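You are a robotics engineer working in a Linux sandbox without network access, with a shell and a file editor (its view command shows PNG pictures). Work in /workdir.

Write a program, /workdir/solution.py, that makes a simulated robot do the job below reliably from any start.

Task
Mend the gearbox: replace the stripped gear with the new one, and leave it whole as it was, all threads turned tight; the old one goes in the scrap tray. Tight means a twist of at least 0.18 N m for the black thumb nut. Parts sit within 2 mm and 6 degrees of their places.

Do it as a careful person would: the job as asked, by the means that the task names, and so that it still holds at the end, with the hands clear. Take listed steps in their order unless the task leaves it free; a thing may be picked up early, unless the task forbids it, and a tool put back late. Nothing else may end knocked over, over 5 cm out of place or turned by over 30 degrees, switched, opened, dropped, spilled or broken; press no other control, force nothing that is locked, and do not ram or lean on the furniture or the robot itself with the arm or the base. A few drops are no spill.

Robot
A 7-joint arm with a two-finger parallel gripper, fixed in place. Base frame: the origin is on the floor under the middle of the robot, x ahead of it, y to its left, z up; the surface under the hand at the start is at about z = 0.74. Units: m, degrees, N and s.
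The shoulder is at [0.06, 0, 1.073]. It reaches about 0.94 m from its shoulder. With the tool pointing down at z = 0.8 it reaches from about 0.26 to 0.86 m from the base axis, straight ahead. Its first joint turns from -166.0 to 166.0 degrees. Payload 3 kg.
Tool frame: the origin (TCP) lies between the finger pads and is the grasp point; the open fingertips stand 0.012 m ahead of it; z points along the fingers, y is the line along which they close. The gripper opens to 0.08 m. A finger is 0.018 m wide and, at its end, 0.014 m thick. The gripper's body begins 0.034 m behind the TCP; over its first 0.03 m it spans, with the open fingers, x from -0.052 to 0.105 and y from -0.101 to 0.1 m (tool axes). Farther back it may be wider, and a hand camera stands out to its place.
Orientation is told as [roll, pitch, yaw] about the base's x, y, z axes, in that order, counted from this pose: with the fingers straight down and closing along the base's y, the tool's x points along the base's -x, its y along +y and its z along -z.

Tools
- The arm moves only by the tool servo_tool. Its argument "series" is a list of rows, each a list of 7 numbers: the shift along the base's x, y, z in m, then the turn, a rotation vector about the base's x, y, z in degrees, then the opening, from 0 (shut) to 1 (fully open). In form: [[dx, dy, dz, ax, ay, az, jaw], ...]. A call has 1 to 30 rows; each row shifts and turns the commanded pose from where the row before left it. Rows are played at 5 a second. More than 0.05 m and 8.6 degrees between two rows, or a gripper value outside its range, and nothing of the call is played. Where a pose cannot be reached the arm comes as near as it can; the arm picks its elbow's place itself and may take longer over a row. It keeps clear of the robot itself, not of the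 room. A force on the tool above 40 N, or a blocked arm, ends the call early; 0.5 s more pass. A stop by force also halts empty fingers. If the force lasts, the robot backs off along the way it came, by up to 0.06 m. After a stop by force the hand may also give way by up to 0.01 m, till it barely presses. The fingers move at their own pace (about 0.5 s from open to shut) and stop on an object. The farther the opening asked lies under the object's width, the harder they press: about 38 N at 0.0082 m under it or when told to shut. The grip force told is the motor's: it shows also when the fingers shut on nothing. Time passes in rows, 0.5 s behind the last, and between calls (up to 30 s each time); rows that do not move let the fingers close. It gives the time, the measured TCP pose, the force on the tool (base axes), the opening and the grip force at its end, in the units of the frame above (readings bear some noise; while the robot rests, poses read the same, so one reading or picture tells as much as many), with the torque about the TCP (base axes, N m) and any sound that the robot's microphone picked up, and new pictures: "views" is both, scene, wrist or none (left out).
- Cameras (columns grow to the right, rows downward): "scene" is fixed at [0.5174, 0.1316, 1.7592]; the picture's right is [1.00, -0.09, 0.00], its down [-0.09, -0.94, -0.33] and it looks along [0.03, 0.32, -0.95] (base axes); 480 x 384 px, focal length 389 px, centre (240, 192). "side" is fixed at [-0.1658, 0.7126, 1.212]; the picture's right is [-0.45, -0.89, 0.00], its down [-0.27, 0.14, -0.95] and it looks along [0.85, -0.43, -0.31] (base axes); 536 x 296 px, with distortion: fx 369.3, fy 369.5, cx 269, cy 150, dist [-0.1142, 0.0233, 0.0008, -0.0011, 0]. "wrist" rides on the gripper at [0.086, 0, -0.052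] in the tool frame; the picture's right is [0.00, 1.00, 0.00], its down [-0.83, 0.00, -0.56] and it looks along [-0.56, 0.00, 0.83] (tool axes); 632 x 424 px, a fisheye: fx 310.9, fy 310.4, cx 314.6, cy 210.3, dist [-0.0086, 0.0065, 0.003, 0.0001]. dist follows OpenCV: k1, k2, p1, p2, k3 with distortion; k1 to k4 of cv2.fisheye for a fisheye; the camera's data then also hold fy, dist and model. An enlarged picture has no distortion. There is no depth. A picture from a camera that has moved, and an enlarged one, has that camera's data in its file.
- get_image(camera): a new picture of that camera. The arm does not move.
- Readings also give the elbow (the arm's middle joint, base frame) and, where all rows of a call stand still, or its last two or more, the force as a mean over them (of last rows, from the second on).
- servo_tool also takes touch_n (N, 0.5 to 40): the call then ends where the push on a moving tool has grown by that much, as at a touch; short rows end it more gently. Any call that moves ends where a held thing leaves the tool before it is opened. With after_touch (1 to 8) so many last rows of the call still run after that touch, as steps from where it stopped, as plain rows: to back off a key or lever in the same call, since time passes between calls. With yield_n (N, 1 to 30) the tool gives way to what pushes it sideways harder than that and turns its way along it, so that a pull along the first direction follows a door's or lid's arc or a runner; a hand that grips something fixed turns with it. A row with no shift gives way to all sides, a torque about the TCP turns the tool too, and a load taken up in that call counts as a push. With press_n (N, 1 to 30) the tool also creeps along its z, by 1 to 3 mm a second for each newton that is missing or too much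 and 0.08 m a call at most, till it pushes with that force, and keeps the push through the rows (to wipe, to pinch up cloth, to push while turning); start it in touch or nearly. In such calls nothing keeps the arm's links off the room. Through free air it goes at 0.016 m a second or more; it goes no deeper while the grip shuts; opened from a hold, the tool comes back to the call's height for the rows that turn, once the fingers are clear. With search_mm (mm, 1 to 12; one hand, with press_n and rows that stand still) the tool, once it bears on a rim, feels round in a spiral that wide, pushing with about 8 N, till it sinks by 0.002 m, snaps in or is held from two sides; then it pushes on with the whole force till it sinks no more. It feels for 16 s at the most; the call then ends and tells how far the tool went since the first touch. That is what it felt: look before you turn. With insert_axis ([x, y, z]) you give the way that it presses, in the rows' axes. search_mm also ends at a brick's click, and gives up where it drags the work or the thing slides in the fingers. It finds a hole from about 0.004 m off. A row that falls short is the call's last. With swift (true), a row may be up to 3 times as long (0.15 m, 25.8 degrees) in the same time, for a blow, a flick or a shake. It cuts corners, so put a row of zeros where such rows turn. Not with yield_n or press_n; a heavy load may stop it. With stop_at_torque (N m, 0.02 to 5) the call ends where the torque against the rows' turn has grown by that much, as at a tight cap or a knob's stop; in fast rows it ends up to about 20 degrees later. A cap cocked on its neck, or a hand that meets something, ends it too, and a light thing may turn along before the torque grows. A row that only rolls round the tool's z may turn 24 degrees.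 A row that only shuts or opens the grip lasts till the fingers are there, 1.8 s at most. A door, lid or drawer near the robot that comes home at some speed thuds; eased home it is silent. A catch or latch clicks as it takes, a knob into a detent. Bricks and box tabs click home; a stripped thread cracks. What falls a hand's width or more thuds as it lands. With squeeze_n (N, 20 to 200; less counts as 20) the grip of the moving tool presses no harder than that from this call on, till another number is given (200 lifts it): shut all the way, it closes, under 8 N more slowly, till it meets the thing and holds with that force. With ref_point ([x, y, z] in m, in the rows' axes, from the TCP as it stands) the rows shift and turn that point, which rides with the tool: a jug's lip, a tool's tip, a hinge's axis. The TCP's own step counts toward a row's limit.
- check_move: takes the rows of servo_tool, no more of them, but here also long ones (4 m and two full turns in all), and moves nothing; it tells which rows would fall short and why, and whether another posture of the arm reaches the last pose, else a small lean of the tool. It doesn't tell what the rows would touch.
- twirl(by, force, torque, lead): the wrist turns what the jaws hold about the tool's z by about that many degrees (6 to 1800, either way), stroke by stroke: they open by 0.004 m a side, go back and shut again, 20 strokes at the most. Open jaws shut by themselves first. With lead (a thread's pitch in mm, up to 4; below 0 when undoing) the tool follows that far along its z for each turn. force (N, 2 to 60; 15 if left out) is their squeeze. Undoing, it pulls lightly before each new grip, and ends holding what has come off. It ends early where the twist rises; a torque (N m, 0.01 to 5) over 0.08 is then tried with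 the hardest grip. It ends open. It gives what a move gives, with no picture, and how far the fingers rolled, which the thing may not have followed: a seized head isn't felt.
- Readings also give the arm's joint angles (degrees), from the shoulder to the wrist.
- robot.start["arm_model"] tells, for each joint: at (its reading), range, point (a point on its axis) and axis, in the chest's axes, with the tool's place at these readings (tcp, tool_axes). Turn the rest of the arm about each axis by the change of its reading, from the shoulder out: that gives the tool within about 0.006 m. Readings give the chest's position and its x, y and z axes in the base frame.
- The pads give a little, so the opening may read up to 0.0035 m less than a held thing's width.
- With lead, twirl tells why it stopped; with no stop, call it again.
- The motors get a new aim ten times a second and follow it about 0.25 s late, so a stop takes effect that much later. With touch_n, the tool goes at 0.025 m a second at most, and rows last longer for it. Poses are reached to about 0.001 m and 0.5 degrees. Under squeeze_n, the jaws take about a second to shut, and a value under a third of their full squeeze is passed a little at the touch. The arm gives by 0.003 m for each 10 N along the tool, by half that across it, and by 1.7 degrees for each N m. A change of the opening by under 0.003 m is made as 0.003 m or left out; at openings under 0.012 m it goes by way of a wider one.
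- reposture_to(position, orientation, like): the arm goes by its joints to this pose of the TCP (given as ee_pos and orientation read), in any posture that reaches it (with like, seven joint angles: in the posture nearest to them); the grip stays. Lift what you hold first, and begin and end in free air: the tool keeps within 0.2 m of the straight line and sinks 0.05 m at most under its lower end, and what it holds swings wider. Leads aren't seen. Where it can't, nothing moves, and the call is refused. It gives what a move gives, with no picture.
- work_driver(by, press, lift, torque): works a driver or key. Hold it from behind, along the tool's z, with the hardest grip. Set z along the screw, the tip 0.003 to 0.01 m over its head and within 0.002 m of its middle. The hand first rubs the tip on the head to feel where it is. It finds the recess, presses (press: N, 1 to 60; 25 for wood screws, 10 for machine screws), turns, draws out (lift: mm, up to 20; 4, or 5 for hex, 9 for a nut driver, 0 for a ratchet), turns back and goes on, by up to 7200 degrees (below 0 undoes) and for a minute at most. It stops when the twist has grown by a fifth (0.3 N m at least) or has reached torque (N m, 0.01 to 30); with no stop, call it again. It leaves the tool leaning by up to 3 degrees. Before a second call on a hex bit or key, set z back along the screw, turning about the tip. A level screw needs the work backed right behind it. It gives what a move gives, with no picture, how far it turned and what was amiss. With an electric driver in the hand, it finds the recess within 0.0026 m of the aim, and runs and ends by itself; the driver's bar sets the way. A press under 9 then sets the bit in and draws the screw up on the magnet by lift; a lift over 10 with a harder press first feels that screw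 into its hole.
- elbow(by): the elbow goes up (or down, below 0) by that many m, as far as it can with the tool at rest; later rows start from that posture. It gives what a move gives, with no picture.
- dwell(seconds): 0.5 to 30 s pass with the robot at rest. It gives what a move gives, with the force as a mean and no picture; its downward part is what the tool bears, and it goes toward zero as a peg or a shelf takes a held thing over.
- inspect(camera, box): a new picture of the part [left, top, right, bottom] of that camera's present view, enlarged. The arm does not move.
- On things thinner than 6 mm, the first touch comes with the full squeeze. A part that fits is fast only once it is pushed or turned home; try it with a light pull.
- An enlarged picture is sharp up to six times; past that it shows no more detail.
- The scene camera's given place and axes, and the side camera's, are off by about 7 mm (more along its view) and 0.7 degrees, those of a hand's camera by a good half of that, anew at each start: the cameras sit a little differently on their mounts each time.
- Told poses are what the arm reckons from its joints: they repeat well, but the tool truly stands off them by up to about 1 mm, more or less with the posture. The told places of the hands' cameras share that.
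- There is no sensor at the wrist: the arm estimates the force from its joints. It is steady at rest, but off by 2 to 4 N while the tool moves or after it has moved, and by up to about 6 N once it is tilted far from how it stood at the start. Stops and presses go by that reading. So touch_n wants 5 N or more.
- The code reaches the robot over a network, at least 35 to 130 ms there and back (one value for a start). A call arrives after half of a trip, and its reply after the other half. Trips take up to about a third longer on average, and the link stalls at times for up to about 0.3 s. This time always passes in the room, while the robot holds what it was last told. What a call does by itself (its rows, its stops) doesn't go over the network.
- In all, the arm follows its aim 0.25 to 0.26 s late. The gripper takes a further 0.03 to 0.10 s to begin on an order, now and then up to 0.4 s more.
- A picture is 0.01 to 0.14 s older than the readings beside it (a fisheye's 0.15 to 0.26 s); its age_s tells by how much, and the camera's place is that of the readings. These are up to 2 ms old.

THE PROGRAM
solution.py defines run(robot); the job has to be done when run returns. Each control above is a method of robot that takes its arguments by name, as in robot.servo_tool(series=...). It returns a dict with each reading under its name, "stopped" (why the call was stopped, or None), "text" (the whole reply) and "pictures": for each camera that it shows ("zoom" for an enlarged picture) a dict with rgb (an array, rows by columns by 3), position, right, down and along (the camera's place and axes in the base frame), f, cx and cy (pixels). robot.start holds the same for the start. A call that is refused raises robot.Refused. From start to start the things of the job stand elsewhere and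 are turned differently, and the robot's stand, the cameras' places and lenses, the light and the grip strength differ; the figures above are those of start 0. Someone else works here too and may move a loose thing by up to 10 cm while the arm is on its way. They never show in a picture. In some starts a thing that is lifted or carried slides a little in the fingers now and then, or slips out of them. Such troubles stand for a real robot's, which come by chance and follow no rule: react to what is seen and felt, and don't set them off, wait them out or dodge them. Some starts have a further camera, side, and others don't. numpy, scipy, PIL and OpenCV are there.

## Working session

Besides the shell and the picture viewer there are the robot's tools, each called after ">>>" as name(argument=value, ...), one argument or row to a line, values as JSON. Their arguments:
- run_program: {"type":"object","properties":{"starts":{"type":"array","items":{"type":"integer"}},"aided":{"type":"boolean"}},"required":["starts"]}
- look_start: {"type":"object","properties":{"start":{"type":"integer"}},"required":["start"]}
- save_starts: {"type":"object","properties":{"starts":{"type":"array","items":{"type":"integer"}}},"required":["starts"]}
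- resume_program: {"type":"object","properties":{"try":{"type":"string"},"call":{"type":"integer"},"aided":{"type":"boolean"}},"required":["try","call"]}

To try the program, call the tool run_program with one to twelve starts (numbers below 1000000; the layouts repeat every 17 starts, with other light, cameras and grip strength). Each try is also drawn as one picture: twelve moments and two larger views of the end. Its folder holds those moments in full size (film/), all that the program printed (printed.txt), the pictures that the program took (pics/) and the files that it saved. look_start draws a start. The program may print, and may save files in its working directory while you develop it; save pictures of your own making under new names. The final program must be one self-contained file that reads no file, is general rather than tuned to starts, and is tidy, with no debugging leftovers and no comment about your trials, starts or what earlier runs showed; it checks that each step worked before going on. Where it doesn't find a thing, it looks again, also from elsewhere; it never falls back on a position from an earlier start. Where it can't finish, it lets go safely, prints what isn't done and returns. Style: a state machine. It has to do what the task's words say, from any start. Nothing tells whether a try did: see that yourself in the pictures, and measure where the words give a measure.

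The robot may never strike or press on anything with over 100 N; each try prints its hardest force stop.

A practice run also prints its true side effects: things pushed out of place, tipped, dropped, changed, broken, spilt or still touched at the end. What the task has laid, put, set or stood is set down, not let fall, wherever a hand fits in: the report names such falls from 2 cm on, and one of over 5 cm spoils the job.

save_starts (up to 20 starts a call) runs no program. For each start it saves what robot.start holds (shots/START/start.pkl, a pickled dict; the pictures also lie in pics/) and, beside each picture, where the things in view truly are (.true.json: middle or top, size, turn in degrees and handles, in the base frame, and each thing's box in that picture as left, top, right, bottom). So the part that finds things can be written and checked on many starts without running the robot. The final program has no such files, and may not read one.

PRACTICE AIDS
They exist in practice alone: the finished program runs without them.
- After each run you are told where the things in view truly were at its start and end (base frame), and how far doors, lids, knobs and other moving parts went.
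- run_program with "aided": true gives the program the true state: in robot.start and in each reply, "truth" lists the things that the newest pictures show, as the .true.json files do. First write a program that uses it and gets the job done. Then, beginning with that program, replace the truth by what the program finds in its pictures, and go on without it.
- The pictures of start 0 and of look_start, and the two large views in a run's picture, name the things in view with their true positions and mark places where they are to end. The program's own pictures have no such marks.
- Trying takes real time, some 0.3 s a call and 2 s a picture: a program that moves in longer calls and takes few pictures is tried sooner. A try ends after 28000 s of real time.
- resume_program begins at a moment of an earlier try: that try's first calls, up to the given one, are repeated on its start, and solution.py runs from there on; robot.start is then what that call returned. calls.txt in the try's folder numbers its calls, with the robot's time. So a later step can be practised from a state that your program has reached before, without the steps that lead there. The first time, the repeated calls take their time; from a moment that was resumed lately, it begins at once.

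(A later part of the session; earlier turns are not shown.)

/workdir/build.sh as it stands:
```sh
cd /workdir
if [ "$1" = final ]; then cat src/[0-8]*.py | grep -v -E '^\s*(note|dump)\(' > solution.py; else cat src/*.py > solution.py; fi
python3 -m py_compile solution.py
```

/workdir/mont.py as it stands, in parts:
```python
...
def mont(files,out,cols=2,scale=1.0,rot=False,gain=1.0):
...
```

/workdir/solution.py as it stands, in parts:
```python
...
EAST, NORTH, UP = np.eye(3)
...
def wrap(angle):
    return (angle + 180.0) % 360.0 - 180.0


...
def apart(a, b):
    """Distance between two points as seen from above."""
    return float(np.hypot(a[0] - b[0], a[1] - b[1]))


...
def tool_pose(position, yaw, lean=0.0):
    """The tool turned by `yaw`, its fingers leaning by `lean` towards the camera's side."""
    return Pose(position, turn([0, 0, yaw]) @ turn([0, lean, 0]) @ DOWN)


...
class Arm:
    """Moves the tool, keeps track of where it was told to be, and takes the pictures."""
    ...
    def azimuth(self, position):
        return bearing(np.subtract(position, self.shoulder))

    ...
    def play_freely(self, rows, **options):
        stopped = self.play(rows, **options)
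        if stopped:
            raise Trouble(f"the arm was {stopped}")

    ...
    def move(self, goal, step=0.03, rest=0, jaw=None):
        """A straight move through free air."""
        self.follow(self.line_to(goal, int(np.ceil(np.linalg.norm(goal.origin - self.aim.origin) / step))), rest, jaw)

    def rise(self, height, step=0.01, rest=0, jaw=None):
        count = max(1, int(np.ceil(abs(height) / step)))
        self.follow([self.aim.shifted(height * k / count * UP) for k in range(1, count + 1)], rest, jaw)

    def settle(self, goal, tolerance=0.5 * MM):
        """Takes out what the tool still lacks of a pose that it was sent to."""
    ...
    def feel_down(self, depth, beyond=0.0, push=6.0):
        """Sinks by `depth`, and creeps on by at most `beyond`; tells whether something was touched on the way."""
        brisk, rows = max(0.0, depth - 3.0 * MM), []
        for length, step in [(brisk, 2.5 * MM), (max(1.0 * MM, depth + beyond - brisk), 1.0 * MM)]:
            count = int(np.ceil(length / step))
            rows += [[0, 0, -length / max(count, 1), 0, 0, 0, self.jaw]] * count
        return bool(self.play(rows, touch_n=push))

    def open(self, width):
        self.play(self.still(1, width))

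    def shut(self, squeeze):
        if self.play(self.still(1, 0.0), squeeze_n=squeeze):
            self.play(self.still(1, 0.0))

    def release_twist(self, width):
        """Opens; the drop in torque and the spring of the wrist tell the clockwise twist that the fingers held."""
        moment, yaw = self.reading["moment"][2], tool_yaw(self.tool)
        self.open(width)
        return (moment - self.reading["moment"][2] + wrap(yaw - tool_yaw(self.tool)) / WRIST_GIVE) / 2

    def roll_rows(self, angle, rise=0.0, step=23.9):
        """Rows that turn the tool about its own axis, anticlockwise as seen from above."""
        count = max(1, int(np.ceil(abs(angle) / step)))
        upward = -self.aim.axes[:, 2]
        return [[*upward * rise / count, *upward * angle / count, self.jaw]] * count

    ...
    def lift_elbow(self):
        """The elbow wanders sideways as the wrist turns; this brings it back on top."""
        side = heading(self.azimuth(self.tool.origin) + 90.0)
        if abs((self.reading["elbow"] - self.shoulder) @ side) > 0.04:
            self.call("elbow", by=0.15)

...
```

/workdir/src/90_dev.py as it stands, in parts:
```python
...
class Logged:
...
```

>>> run_program(
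  starts=[4000,4001,4002,4003,4004,4005,4006,4007,4008,4009,4010,4011],
)

```text
start 4000: the program ran to its end; ended at 831 s after 360 calls; force stops 0; side effects: none; picture: runs/061_start4000/film.png
truly, at the start (base frame, m): new gear middle [0.475, 0.542, 0.75], turned -13.0 degrees; double gear middle [0.599, 0.447, 0.774], turned -45.0 degrees; input pinion middle [0.575, 0.471, 0.774], turned -45.0 degrees; gearbox top plate middle [0.603, 0.444, 0.794], turned -45.0 degrees; black thumb nut middle [0.555, 0.492, 0.805], turned -45.0 degrees; black thumb nut middle [0.651, 0.396, 0.805], turned -45.0 degrees; stripped gear middle [0.624, 0.422, 0.77], turned -45.0 degrees; scrap tray top [0.769, 0.27, 0.744], turned -9.0 degrees; long side board middle [0.309, 0.589, 0.761], turned -45.0 degrees; long side board middle [0.34, 0.62, 0.761], turned -45.0 degrees; mudguard middle [0.377, 0.663, 0.756], turned -45.0 degrees; mudguard middle [0.418, 0.704, 0.756], turned -45.0 degrees; short end board middle [0.449, 0.749, 0.756], turned 45.0 degrees
truly, at the end (base frame, m): new gear middle [0.624, 0.423, 0.77], turned 4.0 degrees; double gear middle [0.599, 0.447, 0.774], turned -45.0 degrees; input pinion middle [0.575, 0.471, 0.774], turned -45.0 degrees; gearbox top plate middle [0.603, 0.444, 0.794], turned -45.0 degrees; black thumb nut middle [0.555, 0.492, 0.805], turned 82.0 degrees; black thumb nut middle [0.651, 0.396, 0.805], turned 93.0 degrees; stripped gear middle [0.765, 0.265, 0.754], turned -64.0 degrees; scrap tray top [0.769, 0.27, 0.744], turned -9.0 degrees; long side board middle [0.309, 0.589, 0.761], turned -45.0 degrees; long side board middle [0.34, 0.62, 0.761], turned -45.0 degrees; mudguard middle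 [0.377, 0.663, 0.756], turned -45.0 degrees
The gearbox is mended: the new gear is in, and the stripped one is in the tray.
The left thumb nut is tight: it bears 0.40 N m.
The right thumb nut is tight: it bears 0.30 N m.

start 4001: the program ran to its end; ended at 947 s after 382 calls; force stops 0; side effects: none; picture: runs/061_start4001/film.png
truly, at the start (base frame, m): new gear middle [0.214, 0.542, 0.75], turned -11.0 degrees; double gear middle [0.358, 0.64, 0.774], turned 0.0 degrees; input pinion middle [0.324, 0.64, 0.774], turned 0.0 degrees; gearbox top plate middle [0.363, 0.64, 0.794], turned 0.0 degrees; black thumb nut middle [0.295, 0.64, 0.805], turned 0.0 degrees; black thumb nut middle [0.431, 0.64, 0.805], turned 0.0 degrees; stripped gear middle [0.392, 0.64, 0.77], turned 0.0 degrees; scrap tray top [0.435, 0.511, 0.744], turned 83.0 degrees; long side board middle [0.052, 0.535, 0.761], turned 0.0 degrees; long side board middle [0.052, 0.579, 0.761], turned 0.0 degrees; trailer frame middle [-0.24, 0.635, 0.767], turned 0.0 degrees; mudguard middle [0.047, 0.635, 0.756], turned 0.0 degrees; mudguard middle [0.047, 0.693, 0.756], turned 0.0 degrees; short end board middle [0.038, 0.747, 0.756], turned 90.0 degrees
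truly, at the end (base frame, m): new gear middle [0.392, 0.64, 0.77], turned -14.0 degrees; double gear middle [0.357, 0.64, 0.774], turned 0.0 degrees; input pinion middle [0.324, 0.64, 0.774], turned 0.0 degrees; gearbox top plate middle [0.362, 0.64, 0.794], turned 0.0 degrees; black thumb nut middle [0.295, 0.64, 0.805], turned 142.0 degrees; black thumb nut middle [0.431, 0.64, 0.805], turned 168.0 degrees; stripped gear middle [0.432, 0.508, 0.754], turned -1.0 degrees; scrap tray top [0.435, 0.511, 0.744], turned 83.0 degrees; long side board middle [0.052, 0.535, 0.761], turned 0.0 degrees; long side board middle [0.052, 0.579, 0.761], turned 0.0 degrees; scrap tray middle [0.435, 0.511, 0.751], turned 83.0 degrees; mudguard middle [0.047, 0.635, 0.756], turned 0.0 degrees; mudguard middle [0.047, 0.693, 0.756], turned 0.0 degrees; canopy hoop middle [0.179, 0.795, 0.763], turned 0.0 degrees
Setback in fetch: the new gear is not where it was
The gearbox is mended: the new gear is in, and the stripped one is in the tray.
The left thumb nut is tight: it bears 0.20 N m.
The right thumb nut is tight: it bears 0.20 N m.

start 4002: the program ran to its end; ended at 846 s after 355 calls; force stops 0; side effects: none; picture: runs/061_start4002/film.png
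truly, at the start (base frame, m): new gear middle [0.194, 0.573, 0.75], turned -95.0 degrees; double gear middle [0.058, 0.69, 0.774], turned 0.0 degrees; input pinion middle [0.024, 0.69, 0.774], turned 0.0 degrees; gearbox top plate middle [0.063, 0.69, 0.794], turned 0.0 degrees; black thumb nut middle [-0.005, 0.69, 0.805], turned 0.0 degrees; black thumb nut middle [0.131, 0.69, 0.805], turned 0.0 degrees; stripped gear middle [0.093, 0.69, 0.77], turned 0.0 degrees; scrap tray top [0.248, 0.76, 0.744], turned 0.0 degrees; long side board middle [-0.247, 0.585, 0.761], turned 0.0 degrees; long side board middle [-0.247, 0.629, 0.761], turned 0.0 degrees; scrap tray middle [0.248, 0.76, 0.751], turned 0.0 degrees; mudguard middle [-0.252, 0.685, 0.756], turned 0.0 degrees; canopy hoop middle [-0.121, 0.845, 0.763], turned 0.0 degrees; mudguard middle [-0.252, 0.743, 0.756], turned 0.0 degrees; canopy hoop middle [-0.165, 0.845, 0.763], turned 0.0 degrees; gearbox leaflet middle [0.125, 0.935, 0.873], turned 4.0 degrees
truly, at the end (base frame, m): new gear middle [0.093, 0.69, 0.77], turned -107.0 degrees; double gear middle [0.058, 0.69, 0.774], turned 0.0 degrees; input pinion middle [0.024, 0.69, 0.774], turned 0.0 degrees; gearbox top plate middle [0.062, 0.69, 0.794], turned 0.0 degrees; black thumb nut middle [-0.005, 0.69, 0.805], turned 116.0 degrees; black thumb nut middle [0.131, 0.69, 0.805], turned 138.0 degrees; stripped gear middle [0.248, 0.757, 0.754], turned -69.0 degrees; scrap tray top [0.248, 0.76, 0.744], turned 0.0 degrees; long side board middle [-0.247, 0.585, 0.761], turned 0.0 degrees; long side board middle [-0.247, 0.629, 0.761], turned 0.0 degrees; mudguard middle [-0.252, 0.685, 0.756], turned 0.0 degrees
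The gearbox is mended: the new gear is in, and the stripped one is in the tray.
The left thumb nut is tight: it bears 0.21 N m.
The right thumb nut is tight: it bears 0.35 N m.

start 4003: the program ran to its end; ended at 938 s after 379 calls; force stops 0; side effects: none; picture: runs/061_start4003/film.png
truly, at the start (base frame, m): new gear middle [0.651, 0.14, 0.75], turned -170.0 degrees; double gear middle [0.64, -0.008, 0.774], turned -90.0 degrees; input pinion middle [0.64, 0.026, 0.774], turned -90.0 degrees; gearbox top plate middle [0.64, -0.013, 0.794], turned -90.0 degrees; black thumb nut middle [0.64, 0.055, 0.805], turned -90.0 degrees; black thumb nut middle [0.64, -0.081, 0.805], turned -90.0 degrees; stripped gear middle [0.64, -0.042, 0.77], turned -90.0 degrees; scrap tray top [0.625, -0.22, 0.744], turned 33.0 degrees
truly, at the end (base frame, m): new gear middle [0.64, -0.042, 0.77], turned -144.0 degrees; double gear middle [0.64, -0.007, 0.774], turned -90.0 degrees; input pinion middle [0.64, 0.026, 0.774], turned -90.0 degrees; gearbox top plate middle [0.64, -0.013, 0.794], turned -90.0 degrees; black thumb nut middle [0.64, 0.055, 0.805], turned 22.0 degrees; black thumb nut middle [0.64, -0.081, 0.805], turned 49.0 degrees; stripped gear middle [0.619, -0.219, 0.754], turned -76.0 degrees; scrap tray top [0.625, -0.22, 0.744], turned 33.0 degrees; long side board middle [0.535, 0.298, 0.761], turned -90.0 degrees; long side board middle [0.579, 0.298, 0.761], turned -90.0 degrees; mudguard middle [0.635, 0.303, 0.756], turned -90.0 degrees; canopy hoop middle [0.795, 0.171, 0.763], turned -90.0 degrees; scrap tray middle [0.625, -0.22, 0.751], turned 33.0 degrees; mudguard middle [0.693, 0.303, 0.756], turned -90.0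 degrees; canopy hoop middle [0.795, 0.215, 0.763], turned -90.0 degrees; gearbox leaflet middle [0.883, -0.131, 0.873], turned -101.0 degrees
The gearbox is mended: the new gear is in, and the stripped one is in the tray.
The left thumb nut is tight: it bears 0.22 N m.
The right thumb nut is tight: it bears 0.25 N m.

start 4004: the program ran to its end; ended at 901 s after 365 calls; force stops 0; side effects: none; picture: runs/061_start4004/film.png
truly, at the start (base frame, m): new gear middle [0.821, 0.047, 0.75], turned 105.0 degrees; double gear middle [0.74, -0.057, 0.774], turned -90.0 degrees; input pinion middle [0.74, -0.023, 0.774], turned -90.0 degrees; gearbox top plate middle [0.74, -0.062, 0.794], turned -90.0 degrees; black thumb nut middle [0.74, 0.006, 0.805], turned -90.0 degrees; black thumb nut middle [0.74, -0.13, 0.805], turned -90.0 degrees; stripped gear middle [0.74, -0.092, 0.77], turned -90.0 degrees; scrap tray top [0.607, -0.223, 0.744], turned 67.0 degrees; scrap tray middle [0.607, -0.223, 0.751], turned 67.0 degrees
truly, at the end (base frame, m): new gear middle [0.74, -0.092, 0.77], turned -174.0 degrees; double gear middle [0.74, -0.057, 0.774], turned -90.0 degrees; input pinion middle [0.74, -0.023, 0.774], turned -90.0 degrees; gearbox top plate middle [0.74, -0.062, 0.794], turned -90.0 degrees; black thumb nut middle [0.74, 0.006, 0.805], turned 32.0 degrees; black thumb nut middle [0.74, -0.13, 0.805], turned 50.0 degrees; stripped gear middle [0.605, -0.224, 0.754], turned -47.0 degrees; scrap tray top [0.607, -0.223, 0.744], turned 67.0 degrees; scrap tray middle [0.607, -0.223, 0.751], turned 67.0 degrees; long side board middle [0.635, 0.248, 0.761], turned -90.0 degrees; long side board middle [0.679, 0.248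, 0.761], turned -90.0 degrees; mudguard middle [0.735, 0.253, 0.756], turned -90.0 degrees
The gearbox is mended: the new gear is in, and the stripped one is in the tray.
The left thumb nut is tight: it bears 0.26 N m.
The right thumb nut is tight: it bears 0.27 N m.

start 4005: the program ran to its end; ended at 909 s after 370 calls; force stops 0; side effects: none; picture: runs/061_start4005/film.png
truly, at the start (base frame, m): new gear middle [0.15, 0.579, 0.75], turned 99.0 degrees; double gear middle [0.058, 0.74, 0.774], turned 0.0 degrees; input pinion middle [0.024, 0.74, 0.774], turned 0.0 degrees; gearbox top plate middle [0.063, 0.74, 0.794], turned 0.0 degrees; black thumb nut middle [-0.005, 0.74, 0.805], turned 0.0 degrees; black thumb nut middle [0.131, 0.74, 0.805], turned 0.0 degrees; stripped gear middle [0.093, 0.74, 0.77], turned 0.0 degrees; scrap tray top [0.233, 0.754, 0.744], turned -9.0 degrees; long side board middle [-0.247, 0.635, 0.761], turned 0.0 degrees
truly, at the end (base frame, m): new gear middle [0.092, 0.74, 0.77], turned 107.0 degrees; double gear middle [0.058, 0.74, 0.774], turned 0.0 degrees; input pinion middle [0.024, 0.74, 0.774], turned 0.0 degrees; gearbox top plate middle [0.063, 0.74, 0.794], turned -1.0 degrees; black thumb nut middle [-0.005, 0.74, 0.805], turned 112.0 degrees; black thumb nut middle [0.131, 0.74, 0.805], turned 137.0 degrees; stripped gear middle [0.233, 0.748, 0.754], turned 52.0 degrees; scrap tray top [0.233, 0.754, 0.744], turned -9.0 degrees; long side board middle [-0.247, 0.635, 0.761], turned 0.0 degrees; long side board middle [-0.247, 0.679, 0.761], turned 0.0 degrees
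The gearbox is mended: the new gear is in, and the stripped one is in the tray.
The left thumb nut is tight: it bears 0.24 N m.
The right thumb nut is tight: it bears 0.43 N m.

start 4006: the program ran to its end; ended at 935 s after 376 calls; force stops 0; side effects: none; picture: runs/061_start4006/film.png
truly, at the start (base frame, m): new gear middle [0.142, 0.844, 0.75], turned -159.0 degrees; double gear middle [0.058, 0.74, 0.774], turned 0.0 degrees; input pinion middle [0.024, 0.74, 0.774], turned 0.0 degrees; gearbox top plate middle [0.063, 0.74, 0.794], turned 0.0 degrees; black thumb nut middle [-0.005, 0.74, 0.805], turned 0.0 degrees; black thumb nut middle [0.131, 0.74, 0.805], turned 0.0 degrees; stripped gear middle [0.093, 0.74, 0.77], turned 0.0 degrees; scrap tray top [0.248, 0.81, 0.744], turned 0.0 degrees
truly, at the end (base frame, m): new gear middle [0.093, 0.74, 0.77], turned 127.0 degrees; double gear middle [0.058, 0.74, 0.774], turned -1.0 degrees; input pinion middle [0.024, 0.74, 0.774], turned 0.0 degrees; gearbox top plate middle [0.063, 0.74, 0.794], turned 0.0 degrees; black thumb nut middle [-0.005, 0.74, 0.805], turned 102.0 degrees; black thumb nut middle [0.131, 0.74, 0.805], turned 141.0 degrees; stripped gear middle [0.248, 0.808, 0.754], turned -83.0 degrees; scrap tray top [0.248, 0.81, 0.744], turned 0.0 degrees; long side board middle [-0.247, 0.635, 0.761], turned 0.0 degrees; long side board middle [-0.247, 0.679, 0.761], turned 0.0 degrees
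The gearbox is mended: the new gear is in, and the stripped one is in the tray.
The left thumb nut is tight: it bears 0.36 N m.
The right thumb nut is tight: it bears 0.39 N m.

start 4007: the program ran to its end; ended at 877 s after 375 calls; force stops 0; side effects: none; picture: runs/061_start4007/film.png
truly, at the start (base frame, m): new gear middle [0.267, 0.771, 0.75], turned -60.0 degrees; double gear middle [0.058, 0.69, 0.774], turned 0.0 degrees; input pinion middle [0.024, 0.69, 0.774], turned 0.0 degrees; gearbox top plate middle [0.063, 0.69, 0.794], turned 0.0 degrees; black thumb nut middle [-0.005, 0.69, 0.805], turned 0.0 degrees; black thumb nut middle [0.131, 0.69, 0.805], turned 0.0 degrees; stripped gear middle [0.093, 0.69, 0.77], turned 0.0 degrees; scrap tray top [0.249, 0.545, 0.744], turned -33.0 degrees; scrap tray middle [0.249, 0.545, 0.751], turned -33.0 degrees
truly, at the end (base frame, m): new gear middle [0.093, 0.69, 0.77], turned -96.0 degrees; double gear middle [0.058, 0.69, 0.774], turned -1.0 degrees; input pinion middle [0.024, 0.69, 0.774], turned 0.0 degrees; gearbox top plate middle [0.063, 0.69, 0.794], turned 0.0 degrees; black thumb nut middle [-0.005, 0.69, 0.805], turned 113.0 degrees; black thumb nut middle [0.131, 0.69, 0.805], turned 140.0 degrees; stripped gear middle [0.249, 0.541, 0.754], turned 31.0 degrees; scrap tray top [0.249, 0.545, 0.744], turned -33.0 degrees; scrap tray middle [0.249, 0.545, 0.751], turned -33.0 degrees; long side board middle [-0.247, 0.585, 0.761], turned 0.0 degrees; long side board middle [-0.247, 0.629, 0.761], turned 0.0 degrees; mudguard middle [-0.252, 0.685, 0.756], turned 0.0 degrees
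Setback in take_off: the arm was stopped in row 8: the held thing left the tool
The gearbox is mended: the new gear is in, and the stripped one is in the tray.
The left thumb nut is tight: it bears 0.29 N m.
The right thumb nut is tight: it bears 0.32 N m.

start 4008: the program ran to its end; ended at 803 s after 354 calls; force stops 0; side effects: none; picture: runs/061_start4008/film.png
truly, at the start (base frame, m): new gear middle [0.804, -0.117, 0.75], turned -91.0 degrees; double gear middle [0.69, -0.207, 0.774], turned -90.0 degrees; input pinion middle [0.69, -0.173, 0.774], turned -90.0 degrees; gearbox top plate middle [0.69, -0.212, 0.794], turned -90.0 degrees; black thumb nut middle [0.69, -0.144, 0.805], turned -90.0 degrees; black thumb nut middle [0.69, -0.28, 0.805], turned -90.0 degrees; stripped gear middle [0.69, -0.242, 0.77], turned -90.0 degrees; scrap tray top [0.76, -0.397, 0.744], turned -90.0 degrees; long side board middle [0.585, 0.098, 0.761], turned -90.0 degrees; long side board middle [0.629, 0.098, 0.761], turned -90.0 degrees; mudguard middle [0.685, 0.103, 0.756], turned -90.0 degrees
truly, at the end (base frame, m): new gear middle [0.69, -0.242, 0.77], turned 33.0 degrees; double gear middle [0.69, -0.207, 0.774], turned -90.0 degrees; input pinion middle [0.69, -0.173, 0.774], turned -90.0 degrees; gearbox top plate middle [0.691, -0.213, 0.794], turned -90.0 degrees; black thumb nut middle [0.69, -0.144, 0.805], turned 48.0 degrees; black thumb nut middle [0.69, -0.28, 0.805], turned 55.0 degrees; stripped gear middle [0.756, -0.395, 0.754], turned -175.0 degrees; scrap tray top [0.76, -0.397, 0.744], turned -90.0 degrees; long side board middle [0.585, 0.098, 0.761], turned -90.0 degrees; long side board middle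 [0.629, 0.098, 0.761], turned -90.0 degrees; mudguard middle [0.685, 0.103, 0.756], turned -90.0 degrees; mudguard middle [0.743, 0.103, 0.756], turned -90.0 degrees; canopy hoop middle [0.845, -0.028, 0.763], turned -90.0 degrees; canopy hoop middle [0.845, 0.016, 0.763], turned -90.0 degrees; short end board middle [0.797, 0.113, 0.756], turned 0.0 degrees
The gearbox is mended: the new gear is in, and the stripped one is in the tray.
The left thumb nut is tight: it bears 0.22 N m.
The right thumb nut is tight: it bears 0.31 N m.

start 4009: the program ran to its end; ended at 830 s after 355 calls; force stops 0; side effects: none; picture: runs/061_start4009/film.png
truly, at the start (base frame, m): new gear middle [0.366, 0.707, 0.75], turned -23.0 degrees; double gear middle [0.208, 0.74, 0.774], turned 0.0 degrees; input pinion middle [0.174, 0.74, 0.774], turned 0.0 degrees; gearbox top plate middle [0.213, 0.74, 0.794], turned 0.0 degrees; black thumb nut middle [0.145, 0.74, 0.805], turned 0.0 degrees; black thumb nut middle [0.281, 0.74, 0.805], turned 0.0 degrees; stripped gear middle [0.243, 0.74, 0.77], turned 0.0 degrees; scrap tray top [0.398, 0.81, 0.744], turned 0.0 degrees; long side board middle [-0.097, 0.635, 0.761], turned 0.0 degrees; long side board middle [-0.097, 0.679, 0.761], turned 0.0 degrees
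truly, at the end (base frame, m): new gear middle [0.243, 0.74, 0.77], turned 10.0 degrees; double gear middle [0.208, 0.74, 0.774], turned 0.0 degrees; input pinion middle [0.174, 0.74, 0.774], turned 0.0 degrees; gearbox top plate middle [0.212, 0.74, 0.794], turned 0.0 degrees; black thumb nut middle [0.145, 0.74, 0.805], turned 138.0 degrees; black thumb nut middle [0.281, 0.74, 0.805], turned 140.0 degrees; stripped gear middle [0.401, 0.81, 0.754], turned 42.0 degrees; scrap tray top [0.398, 0.81, 0.744], turned 0.0 degrees; long side board middle [-0.097, 0.635, 0.761], turned 0.0 degrees; long side board middle [-0.097, 0.679, 0.761], turned 0.0 degrees; mudguard middle [-0.102, 0.735, 0.756], turned 0.0 degrees
The gearbox is mended: the new gear is in, and the stripped one is in the tray.
The left thumb nut is tight: it bears 0.24 N m.
The right thumb nut is tight: it bears 0.24 N m.

start 4010: the program ran to its end; ended at 849 s after 365 calls; force stops 0; side effects: none; picture: runs/061_start4010/film.png
truly, at the start (base frame, m): new gear middle [0.221, 0.67, 0.75], turned 9.0 degrees; double gear middle [0.008, 0.74, 0.774], turned 0.0 degrees; input pinion middle [-0.026, 0.74, 0.774], turned 0.0 degrees; gearbox top plate middle [0.013, 0.74, 0.794], turned 0.0 degrees; black thumb nut middle [-0.055, 0.74, 0.805], turned 0.0 degrees; black thumb nut middle [0.081, 0.74, 0.805], turned 0.0 degrees; stripped gear middle [0.043, 0.74, 0.77], turned 0.0 degrees; scrap tray top [0.198, 0.81, 0.744], turned 0.0 degrees
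truly, at the end (base frame, m): new gear middle [0.043, 0.74, 0.77], turned 2.0 degrees; double gear middle [0.008, 0.74, 0.774], turned 0.0 degrees; input pinion middle [-0.026, 0.74, 0.774], turned 0.0 degrees; gearbox top plate middle [0.013, 0.74, 0.794], turned 0.0 degrees; black thumb nut middle [-0.055, 0.74, 0.805], turned 48.0 degrees; black thumb nut middle [0.081, 0.74, 0.805], turned 134.0 degrees; stripped gear middle [0.198, 0.808, 0.754], turned 70.0 degrees; scrap tray top [0.198, 0.81, 0.744], turned 0.0 degrees; long side board middle [-0.297, 0.635, 0.761], turned 0.0 degrees
The gearbox is mended: the new gear is in, and the stripped one is in the tray.
The left thumb nut is tight: it bears 0.35 N m.
The right thumb nut is tight: it bears 0.25 N m.

start 4011: the program ran to its end; ended at 884 s after 373 calls; force stops 0; side effects: none; picture: runs/061_start4011/film.png
truly, at the start (base frame, m): new gear middle [0.335, 0.577, 0.75], turned -131.0 degrees; double gear middle [0.108, 0.64, 0.774], turned 0.0 degrees; input pinion middle [0.074, 0.64, 0.774], turned 0.0 degrees; gearbox top plate middle [0.113, 0.64, 0.794], turned 0.0 degrees; black thumb nut middle [0.045, 0.64, 0.805], turned 0.0 degrees; black thumb nut middle [0.181, 0.64, 0.805], turned 0.0 degrees; stripped gear middle [0.142, 0.64, 0.77], turned 0.0 degrees; scrap tray top [0.298, 0.71, 0.744], turned 0.0 degrees
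truly, at the end (base frame, m): new gear middle [0.143, 0.64, 0.77], turned -123.0 degrees; double gear middle [0.108, 0.64, 0.774], turned 0.0 degrees; input pinion middle [0.074, 0.64, 0.774], turned 0.0 degrees; gearbox top plate middle [0.112, 0.64, 0.794], turned 0.0 degrees; black thumb nut middle [0.045, 0.64, 0.805], turned 123.0 degrees; black thumb nut middle [0.181, 0.64, 0.805], turned 142.0 degrees; stripped gear middle [0.297, 0.706, 0.754], turned 61.0 degrees; scrap tray top [0.298, 0.71, 0.744], turned 0.0 degrees; long side board middle [-0.198, 0.535, 0.761], turned 0.0 degrees; long side board middle [-0.198, 0.579, 0.761], turned 0.0 degrees; mudguard middle [-0.203, 0.635, 0.756], turned 0.0 degrees; mudguard middle [-0.203, 0.693, 0.756], turned 0.0 degrees; canopy hoop middle [-0.071, 0.795, 0.763], turned 0.0 degrees
Setback in fetch: the new gear is not where it was
The gearbox is mended: the new gear is in, and the stripped one is in the tray.
The left thumb nut is tight: it bears 0.34 N m.
The right thumb nut is tight: it bears 0.23 N m.
```

```bash
cd /workdir; cat tmp/verify2.py; head -c 600 tmp/model.py; echo; tail -75 runs/061_start4001/calls.txt | tr '\n' ';'; echo; tail -3 runs/061_start4010/calls.txt; cat tmp/exp10.py
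```

```text
def run(robot):
    robot = Logged(robot)
    st = dict(robot.start); st['arm_model'] = _model
    st['pictures'] = robot.get_image(camera='wrist')['pictures']; robot.start = st
    arm = Arm(robot)
    def nuts():
        found = {}
        for cam in ('scene', 'wrist'):
            for t in robot.get_image(camera=cam).get('truth') or []:
                if 'nut' in t['name']: found[tuple(np.round(t['centre'][:2], 2))] = t
        return list(found.values())
    def yaw_of(c):
        return [t['yaw'] for t in nuts() if apart(t['centre'], c) < 0.01]
    for nut in nuts():
        c = np.array(nut['centre']); grip = c + 0.0075 * UP
        for squeeze in (20.0, 24.0):
            yaw = arm.azimuth(c) + 100.0
            arm.move(tool_pose(grip + 0.04 * UP, yaw), rest=2, jaw=0.05)
            before = yaw_of(c)
            arm.settle(tool_pose(grip + 0.04 * UP, yaw))
            arm.feel_down(0.04, push=8.0)
            arm.shut(squeeze); g = arm.reading['grasp_force']
            arm.play_freely(arm.roll_rows(-42.0, 0.0, step=6.0))
            twist = arm.release_twist(0.05)
            arm.rise(0.04)
            print('VERIFY', np.round(c, 3), 'grip', g, 'twist %.2f' % twist, 'yaw', before, '->', yaw_of(c))

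_model={'at': [69.66, -32.44, 0.11, 148.18, 0.17, 64.32, 69.72], 'range': [[-164.0, 164.0], [-99.0, 99.0], [-164.0, 164.0], [6.0, 174.0], [-164.0, 164.0], [-33.0, 179.0], [-209.0, 119.0]], 'point': [[0.06, 0.0, 0.0], [0.06, 0.0, 0.0], [0.0011, -0.159, 0.2667], [0.0251, -0.0936, 0.3109], [0.1573, 0.2645, 0.2185], [0.1573, 0.2645, 0.2185], [0.1877, 0.347, 0.1115]], 'axis': [[0.0, 0.0, 1.0], [-0.9377, 0.3475, 0.0], [-0.1864, -0.5031, 0.8439], [-0.9382, 0.346, -0.001], [0.3121, 0.845, -0.4342], [-0.9378, 0.3472, 0.0016], [-0.0018, -0.0003, -1.0]], 'slides': [False, False, False, False, False, Fal
308 762.0 s servo_tool;309 765.4 s servo_tool;310 766.7 s servo_tool;311 769.3 s servo_tool;312 773.6 s servo_tool;313 776.2 s servo_tool;314 780.8 s servo_tool;315 783.4 s servo_tool;316 787.7 s servo_tool;317 790.2 s servo_tool;318 794.9 s servo_tool;319 797.5 s servo_tool;320 801.6 s servo_tool;321 804.2 s servo_tool;322 809.2 s servo_tool;323 811.8 s servo_tool;324 816.0 s servo_tool;325 818.6 s servo_tool;326 823.9 s servo_tool;327 826.4 s servo_tool;328 830.4 s servo_tool;329 833.4 s servo_tool;330 834.3 s servo_tool;331 837.1 s servo_tool;332 840.0 s servo_tool;333 840.8 s servo_tool;334 843.4 s servo_tool;335 846.4 s servo_tool;336 847.8 s servo_tool;337 851.1 s servo_tool;338 854.0 s servo_tool;339 855.0 s servo_tool;340 856.4 s servo_tool;341 857.5 s servo_tool;342 857.5 s inspect;343 861.9 s servo_tool;344 865.9 s servo_tool;345 869.2 s servo_tool;346 870.4 s servo_tool;347 873.3 s servo_tool;348 876.3 s servo_tool;349 877.2 s servo_tool;350 879.8 s servo_tool;351 882.7 s servo_tool;352 883.7 s servo_tool;353 886.1 s servo_tool;354 889.1 s servo_tool;355 890.5 s servo_tool;356 893.2 s servo_tool;357 896.2 s servo_tool;358 897.1 s servo_tool;359 898.5 s servo_tool;360 899.7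 s servo_tool;361 899.8 s inspect;362 904.1 s servo_tool;363 908.6 s servo_tool;364 912.0 s servo_tool;365 913.3 s servo_tool;366 916.1 s servo_tool;367 919.1 s servo_tool;368 920.5 s servo_tool;369 923.0 s servo_tool;370 926.0 s servo_tool;371 926.9 s servo_tool;372 929.7 s servo_tool;373 932.6 s servo_tool;374 933.6 s servo_tool;375 936.5 s servo_tool;376 939.6 s servo_tool;377 940.5 s servo_tool;378 941.9 s servo_tool;379 943.0 s servo_tool;380 943.1 s inspect;381 945.0 s servo_tool;382 946.9 s reposture_to;
363 844.4 s inspect
364 846.1 s servo_tool
365 848.8 s reposture_to

def nut_yaw(robot, c):
    for cam in ('wrist', 'scene'):
        for t in robot.get_image(camera=cam).get('truth') or []:
            if 'nut' in t['name'] and apart(t['centre'], c) < 0.01:
                return t['yaw']
def run(robot):
    robot = Logged(robot)
    st = dict(robot.start); st['arm_model'] = _model
    st['pictures'] = robot.get_image(camera='wrist')['pictures']; robot.start = st
    arm = Arm(robot); W = 0.0375
    def at(c):
        pose = tool_pose(np.array(c) + 0.0475 * UP, arm.azimuth(c) + 20.0)
        arm.move(pose, rest=2, jaw=W); arm.settle(pose); arm.feel_down(0.04, push=8.0); arm.shut(200.0)
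    def undo(name, by):
        c = NUTS[name]; at(c); a = nut_yaw(robot, c)
        arm.play_freely(arm.roll_rows(by, step=4.0)); arm.open(W)
        print('undo', name, a, '->', nut_yaw(robot, c)); arm.rise(0.04)
    def curve(name, back=50.0, n=18):
        c = NUTS[name]; at(c); a = nut_yaw(robot, c)
        arm.play_freely(arm.roll_rows(back, step=4.0)); arm.open(W)
        out = []
        for k in range(n):
            arm.shut(200.0)
            arm.play_freely(arm.roll_rows(-3.5, step=1.75))
            t = arm.release_twist(W)
            out.append('%.0f(%.2f)' % (nut_yaw(robot, c), t))
        print('curve', name, 'was', a, ':', ' '.join(out)); arm.rise(0.04)
    print('start', arm.tool.origin, arm.force)
    arm.open(W); print('opened', arm.tool.origin, arm.force); arm.rise(0.04)
    curve('R', 40.0)
    curve('R', 50.0)
NUTS = dict(L=[-0.055, 0.69, 0.805], R=[0.081, 0.69, 0.805])
```

```bash
cd /workdir && cat > tmp/verify4.py <<'E'

def nuts_seen(robot):
    found = {}
    for cam in ('scene', 'wrist'):
        for t in robot.get_image(camera=cam).get('truth') or []:
            if 'nut' in t['name']: found[tuple(np.round(t['centre'][:2], 2))] = t
    return list(found.values())
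def nut_yaw(robot, c):
    for cam in ('wrist', 'scene'):
        for t in robot.get_image(camera=cam).get('truth') or []:
            if 'nut' in t['name'] and apart(t['centre'], c) < 0.01:
                return t['yaw']
def run(robot):
    robot = Logged(robot)
    st = dict(robot.start); st['arm_model'] = _model
    st['pictures'] = robot.get_image(camera='wrist')['pictures']; robot.start = st
    arm = Arm(robot); W = 0.0375
    for nut in nuts_seen(robot):
        c = np.array(nut['centre']); left = nut['yaw']
        pose = tool_pose(c + 0.0475 * UP, arm.azimuth(c) + 20.0)
        arm.move(pose, rest=2, jaw=W); arm.lift_elbow(); arm.settle(pose); arm.feel_down(0.04, push=8.0); arm.shut(200.0)
        g = arm.reading['grasp_force']
        arm.play_freely(arm.roll_rows(56.0, step=4.0)); arm.open(W)
        out = []
        for k in range(17):
            arm.shut(200.0)
            arm.play_freely(arm.roll_rows(-4.0, step=2.0))
            t = arm.release_twist(W)
            out.append((wrap(left - nut_yaw(robot, c)), t))
        a = np.array(out); a = a[np.append(True, np.diff(a[:, 0]) >= 2)]
        best = min(((np.sum((a[:, 1] - 0.017 * np.maximum(a[:, 0] - s, 0)) ** 2), s) for s in np.arange(-60, 30, 0.5)))
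        print('VERIFY', c, 'yaw', left, 'grip', g, 'left %.0f deg past seat = %.2f Nm |' % (-best[1], -0.017 * best[1]), ' '.join('%.0f(%.2f)' % o for o in out))
        arm.rise(0.04)
E
sh build.sh && cat tmp/model.py tmp/verify4.py >> solution.py && python3 -m py_compile solution.py
```

```text
(no output)
```

>>> resume_program(
  try="061_start4001",
  call=382,
  aided=true,
)

```text
start 4001: the program ran to its end; ended at 1080 s after 151 calls; force stops 0; side effects: none; picture: runs/062_start4001/film.png
truly, at the start (base frame, m): new gear middle [0.214, 0.542, 0.75], turned -11.0 degrees; double gear middle [0.358, 0.64, 0.774], turned 0.0 degrees; input pinion middle [0.324, 0.64, 0.774], turned 0.0 degrees; gearbox top plate middle [0.363, 0.64, 0.794], turned 0.0 degrees; black thumb nut middle [0.295, 0.64, 0.805], turned 0.0 degrees; black thumb nut middle [0.431, 0.64, 0.805], turned 0.0 degrees; stripped gear middle [0.392, 0.64, 0.77], turned 0.0 degrees; scrap tray top [0.435, 0.511, 0.744], turned 83.0 degrees; long side board middle [0.052, 0.535, 0.761], turned 0.0 degrees; long side board middle [0.052, 0.579, 0.761], turned 0.0 degrees; trailer frame middle [-0.24, 0.635, 0.767], turned 0.0 degrees; mudguard middle [0.047, 0.635, 0.756], turned 0.0 degrees; mudguard middle [0.047, 0.693, 0.756], turned 0.0 degrees; short end board middle [0.038, 0.747, 0.756], turned 90.0 degrees
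truly, at the end (base frame, m): new gear middle [0.392, 0.64, 0.77], turned -14.0 degrees; double gear middle [0.357, 0.64, 0.774], turned 0.0 degrees; input pinion middle [0.324, 0.64, 0.774], turned 0.0 degrees; gearbox top plate middle [0.362, 0.64, 0.794], turned 0.0 degrees; black thumb nut middle [0.295, 0.64, 0.805], turned 140.0 degrees; black thumb nut middle [0.431, 0.64, 0.805], turned 164.0 degrees; stripped gear middle [0.432, 0.508, 0.754], turned -1.0 degrees; scrap tray top [0.435, 0.511, 0.744], turned 83.0 degrees; scrap tray middle [0.435, 0.511, 0.751], turned 83.0 degrees; gearbox leaflet middle [0.501, 0.878, 0.873], turned 9.0 degrees; canopy hoop middle [0.179, 0.795, 0.763], turned 0.0 degrees; canopy hoop middle [0.135, 0.795, 0.763], turned 0.0 degrees; mudguard middle [0.047, 0.635, 0.756], turned 0.0 degrees; long side board middle [0.052, 0.579, 0.761], turned 0.0 degrees; mudguard middle [0.047, 0.693, 0.756], turned 0.0 degrees; long side board middle [0.052, 0.535, 0.761], turned 0.0 degrees
VERIFY [0.295 0.64  0.805] yaw 142.0 grip 41.4 left 27 deg past seat = 0.46 Nm | -43(-0.01) -40(-0.01) -36(-0.01) -32(0.00) -28(0.02) -24(0.09) -21(0.12) -17(0.14) -13(0.17) -10(0.36) -7(0.20) -4(0.27) -1(0.54) 2(0.62) 2(0.40) 2(0.18) 2(0.35)
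VERIFY [0.431 0.64  0.805] yaw 168.0 grip 40.4 left 24 deg past seat = 0.40 Nm | -38(0.01) -34(0.01) -30(-0.01) -26(0.03) -22(0.06) -19(0.08) -15(0.25) -12(0.31) -8(0.29) -5(0.37) -2(0.20) 1(0.15) 4(0.53) 4(0.21) 4(0.35) 4(0.15) 4(0.28)
```

>>> resume_program(
  try="061_start4010",
  call=365,
  aided=true,
)

```text
start 4010: the program ran to its end; ended at 984 s after 151 calls; force stops 0; side effects: none; picture: runs/063_start4010/film.png
truly, at the start (base frame, m): new gear middle [0.221, 0.67, 0.75], turned 9.0 degrees; double gear middle [0.008, 0.74, 0.774], turned 0.0 degrees; input pinion middle [-0.026, 0.74, 0.774], turned 0.0 degrees; gearbox top plate middle [0.013, 0.74, 0.794], turned 0.0 degrees; black thumb nut middle [-0.055, 0.74, 0.805], turned 0.0 degrees; black thumb nut middle [0.081, 0.74, 0.805], turned 0.0 degrees; stripped gear middle [0.043, 0.74, 0.77], turned 0.0 degrees; scrap tray top [0.198, 0.81, 0.744], turned 0.0 degrees
truly, at the end (base frame, m): new gear middle [0.043, 0.74, 0.77], turned 2.0 degrees; double gear middle [0.008, 0.74, 0.774], turned 0.0 degrees; input pinion middle [-0.026, 0.74, 0.774], turned 0.0 degrees; gearbox top plate middle [0.013, 0.74, 0.794], turned 0.0 degrees; black thumb nut middle [-0.055, 0.74, 0.805], turned 47.0 degrees; black thumb nut middle [0.081, 0.74, 0.805], turned 133.0 degrees; stripped gear middle [0.198, 0.808, 0.754], turned 70.0 degrees; scrap tray top [0.198, 0.81, 0.744], turned 0.0 degrees; scrap tray middle [0.198, 0.81, 0.751], turned 0.0 degrees; gearbox leaflet middle [0.154, 1.015, 0.873], turned 1.0 degrees; canopy hoop middle [-0.171, 0.895, 0.763], turned 0.0 degrees; canopy hoop middle [-0.215, 0.895, 0.763], turned 0.0 degrees; mudguard middle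 [-0.302, 0.735, 0.756], turned 0.0 degrees; long side board middle [-0.297, 0.679, 0.761], turned 0.0 degrees; mudguard middle [-0.302, 0.793, 0.756], turned 0.0 degrees; long side board middle [-0.297, 0.635, 0.761], turned 0.0 degrees
VERIFY [-0.055  0.74   0.805] yaw 48.0 grip 42.2 left 33 deg past seat = 0.56 Nm | -46(0.03) -43(0.03) -38(0.02) -35(0.05) -31(0.03) -27(0.13) -24(0.14) -20(0.33) -17(0.36) -14(0.39) -10(0.37) -7(0.42) -4(0.23) 0(0.62) 1(0.67) 1(0.14) 1(0.35)
VERIFY [0.081 0.74  0.805] yaw 134.0 grip 41.5 left 30 deg past seat = 0.51 Nm | -40(0.02) -36(0.03) -33(0.03) -29(0.06) -25(0.02) -21(0.11) -18(0.11) -14(0.28) -11(0.34) -8(0.36) -5(0.50) -2(0.49) 0(0.60) 1(0.55) 1(0.52) 1(0.38) 1(0.18)
```

```bash
cd /workdir && cp old/final_061.py solution.py && md5sum solution.py && ls runs/061_start4007/pics | tr '\n' ' ' && cat mont.py
```

```text
552ffc36f3e1273a0e11bc7e0f085a00  solution.py
000_scene.json 000_scene.png 000_side.json 000_side.png 000_wrist.json 000_wrist.png 001_scene.json 001_scene.png 002_zoom.json 002_zoom.png 007_zoom.json 007_zoom.png 010_zoom.json 010_zoom.png 012_zoom.json 012_zoom.png 015_zoom.json 015_zoom.png 017_zoom.json 017_zoom.png 020_zoom.json 020_zoom.png 028_wrist.json 028_wrist.png 030_wrist.json 030_wrist.png 033_zoom.json 033_zoom.png 078_zoom.json 078_zoom.png 118_zoom.json 118_zoom.png 130_zoom.json 130_zoom.png 141_wrist.json 141_wrist.png 144_wrist.json 144_wrist.png 146_zoom.json 146_zoom.png 148_zoom.json 148_zoom.png 151_zoom.json 151_zoom.png 155_zoom.json 155_zoom.png 166_zoom.json 166_zoom.png 178_zoom.json 178_zoom.png 185_zoom.json 185_zoom.png 191_zoom.json 191_zoom.png 192_zoom.json 192_zoom.png 195_zoom.json 195_zoom.png 203_zoom.json 203_zoom.png 212_zoom.json 212_zoom.png 214_zoom.json 214_zoom.png 222_zoom.json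 222_zoom.png 229_zoom.json 229_zoom.png 231_zoom.json 231_zoom.png 241_zoom.json 241_zoom.png 250_zoom.json 250_zoom.png 252_zoom.json 252_zoom.png 259_zoom.json 259_zoom.png 269_zoom.json 269_zoom.png 271_zoom.json 271_zoom.png 280_zoom.json 280_zoom.png 288_zoom.json 288_zoom.png 327_zoom.json 327_zoom.png 329_zoom.json 329_zoom.png 336_zoom.json 336_zoom.png 346_zoom.json 346_zoom.png 385_zoom.json 385_zoom.png 405_zoom.json 405_zoom.png 425_zoom.json 425_zoom.png import sys, cv2, numpy as np
def mont(files,out,cols=2,scale=1.0,rot=False,gain=1.0):
    ims=[cv2.imread(f) if isinstance(f,str) else f for f in files]
    if rot: ims=[i[::-1,::-1] for i in ims]
    ims=[cv2.resize(i,None,fx=scale,fy=scale,interpolation=cv2.INTER_CUBIC) for i in ims]
    h=max(i.shape[0] for i in ims); w=max(i.shape[1] for i in ims)
    rows=(len(ims)+cols-1)//cols
    m=np.zeros((rows*h,cols*w,3),np.uint8)
    for k,i in enumerate(ims):
        i=np.clip(i*gain,0,255).astype(np.uint8) if gain!=1 else i.copy()
        if isinstance(files[k],str): cv2.putText(i,files[k].split('/')[-1],(3,14),0,0.45,(0,255,255),1)
        m[k//cols*h:k//cols*h+i.shape[0],k%cols*w:k%cols*w+i.shape[1]]=i
    cv2.imwrite(out,m)
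if __name__=='__main__':
    import argparse
    ap=argparse.ArgumentParser(); ap.add_argument('out'); ap.add_argument('files',nargs='+'); ap.add_argument('-c',type=int,default=2); ap.add_argument('-s',type=float,default=1); ap.add_argument('-r',action='store_true'); ap.add_argument('-g',type=float,default=1)
    a=ap.parse_args(); mont(a.files,a.out,a.c,a.s,a.r,a.g)
```

View /workdir/runs/061_start4007/film.png

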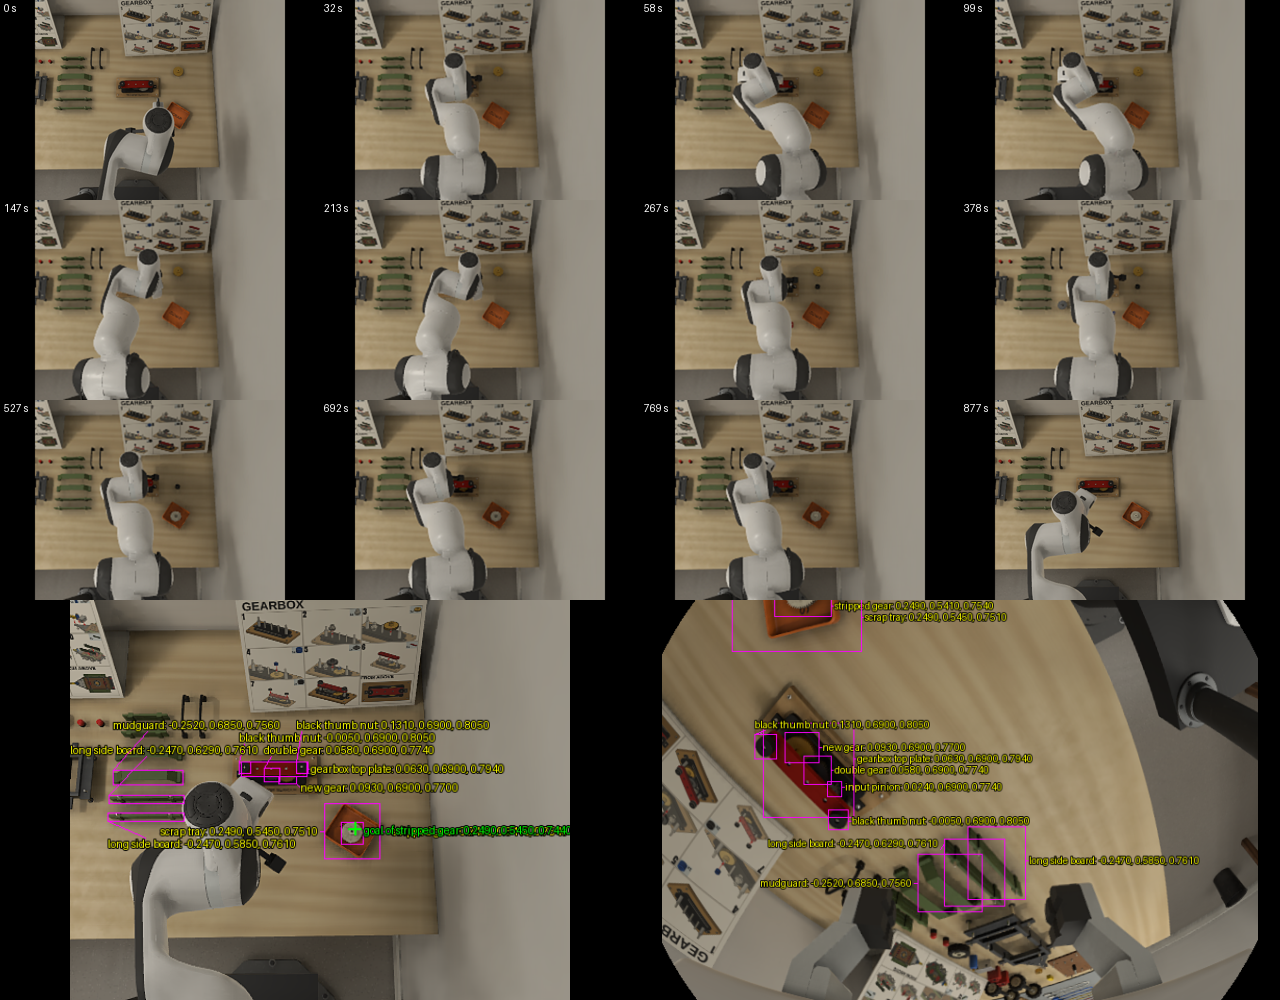

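```bash
cd /workdir && PYTHONPATH=.:$PYTHONPATH python3 - <<'E'
import glob, cv2, numpy as np
from mont import mont
ims=[]
for s in range(4000,4012):
    f=sorted(glob.glob(f'runs/061_start{s}/pics/*_zoom.png'))[-14]
    i=cv2.resize(cv2.imread(f),(300,300)); i=np.clip(i*1.5,0,255).astype(np.uint8)
    cv2.putText(i,f'{s} {f[-12:-9]}',(3,14),0,0.5,(0,255,255),1); ims.append(i)
mont(ims,'tmp/m.png',cols=4)
fs=[f'runs/061_start4007/pics/{n}_zoom.png' for n in ('130','146','148','151','155','166')]
mont([cv2.resize(cv2.imread(f),(300,300)) for f in fs],'tmp/m2.png',cols=3,gain=1.5)
E
```

```text
(no output)
```

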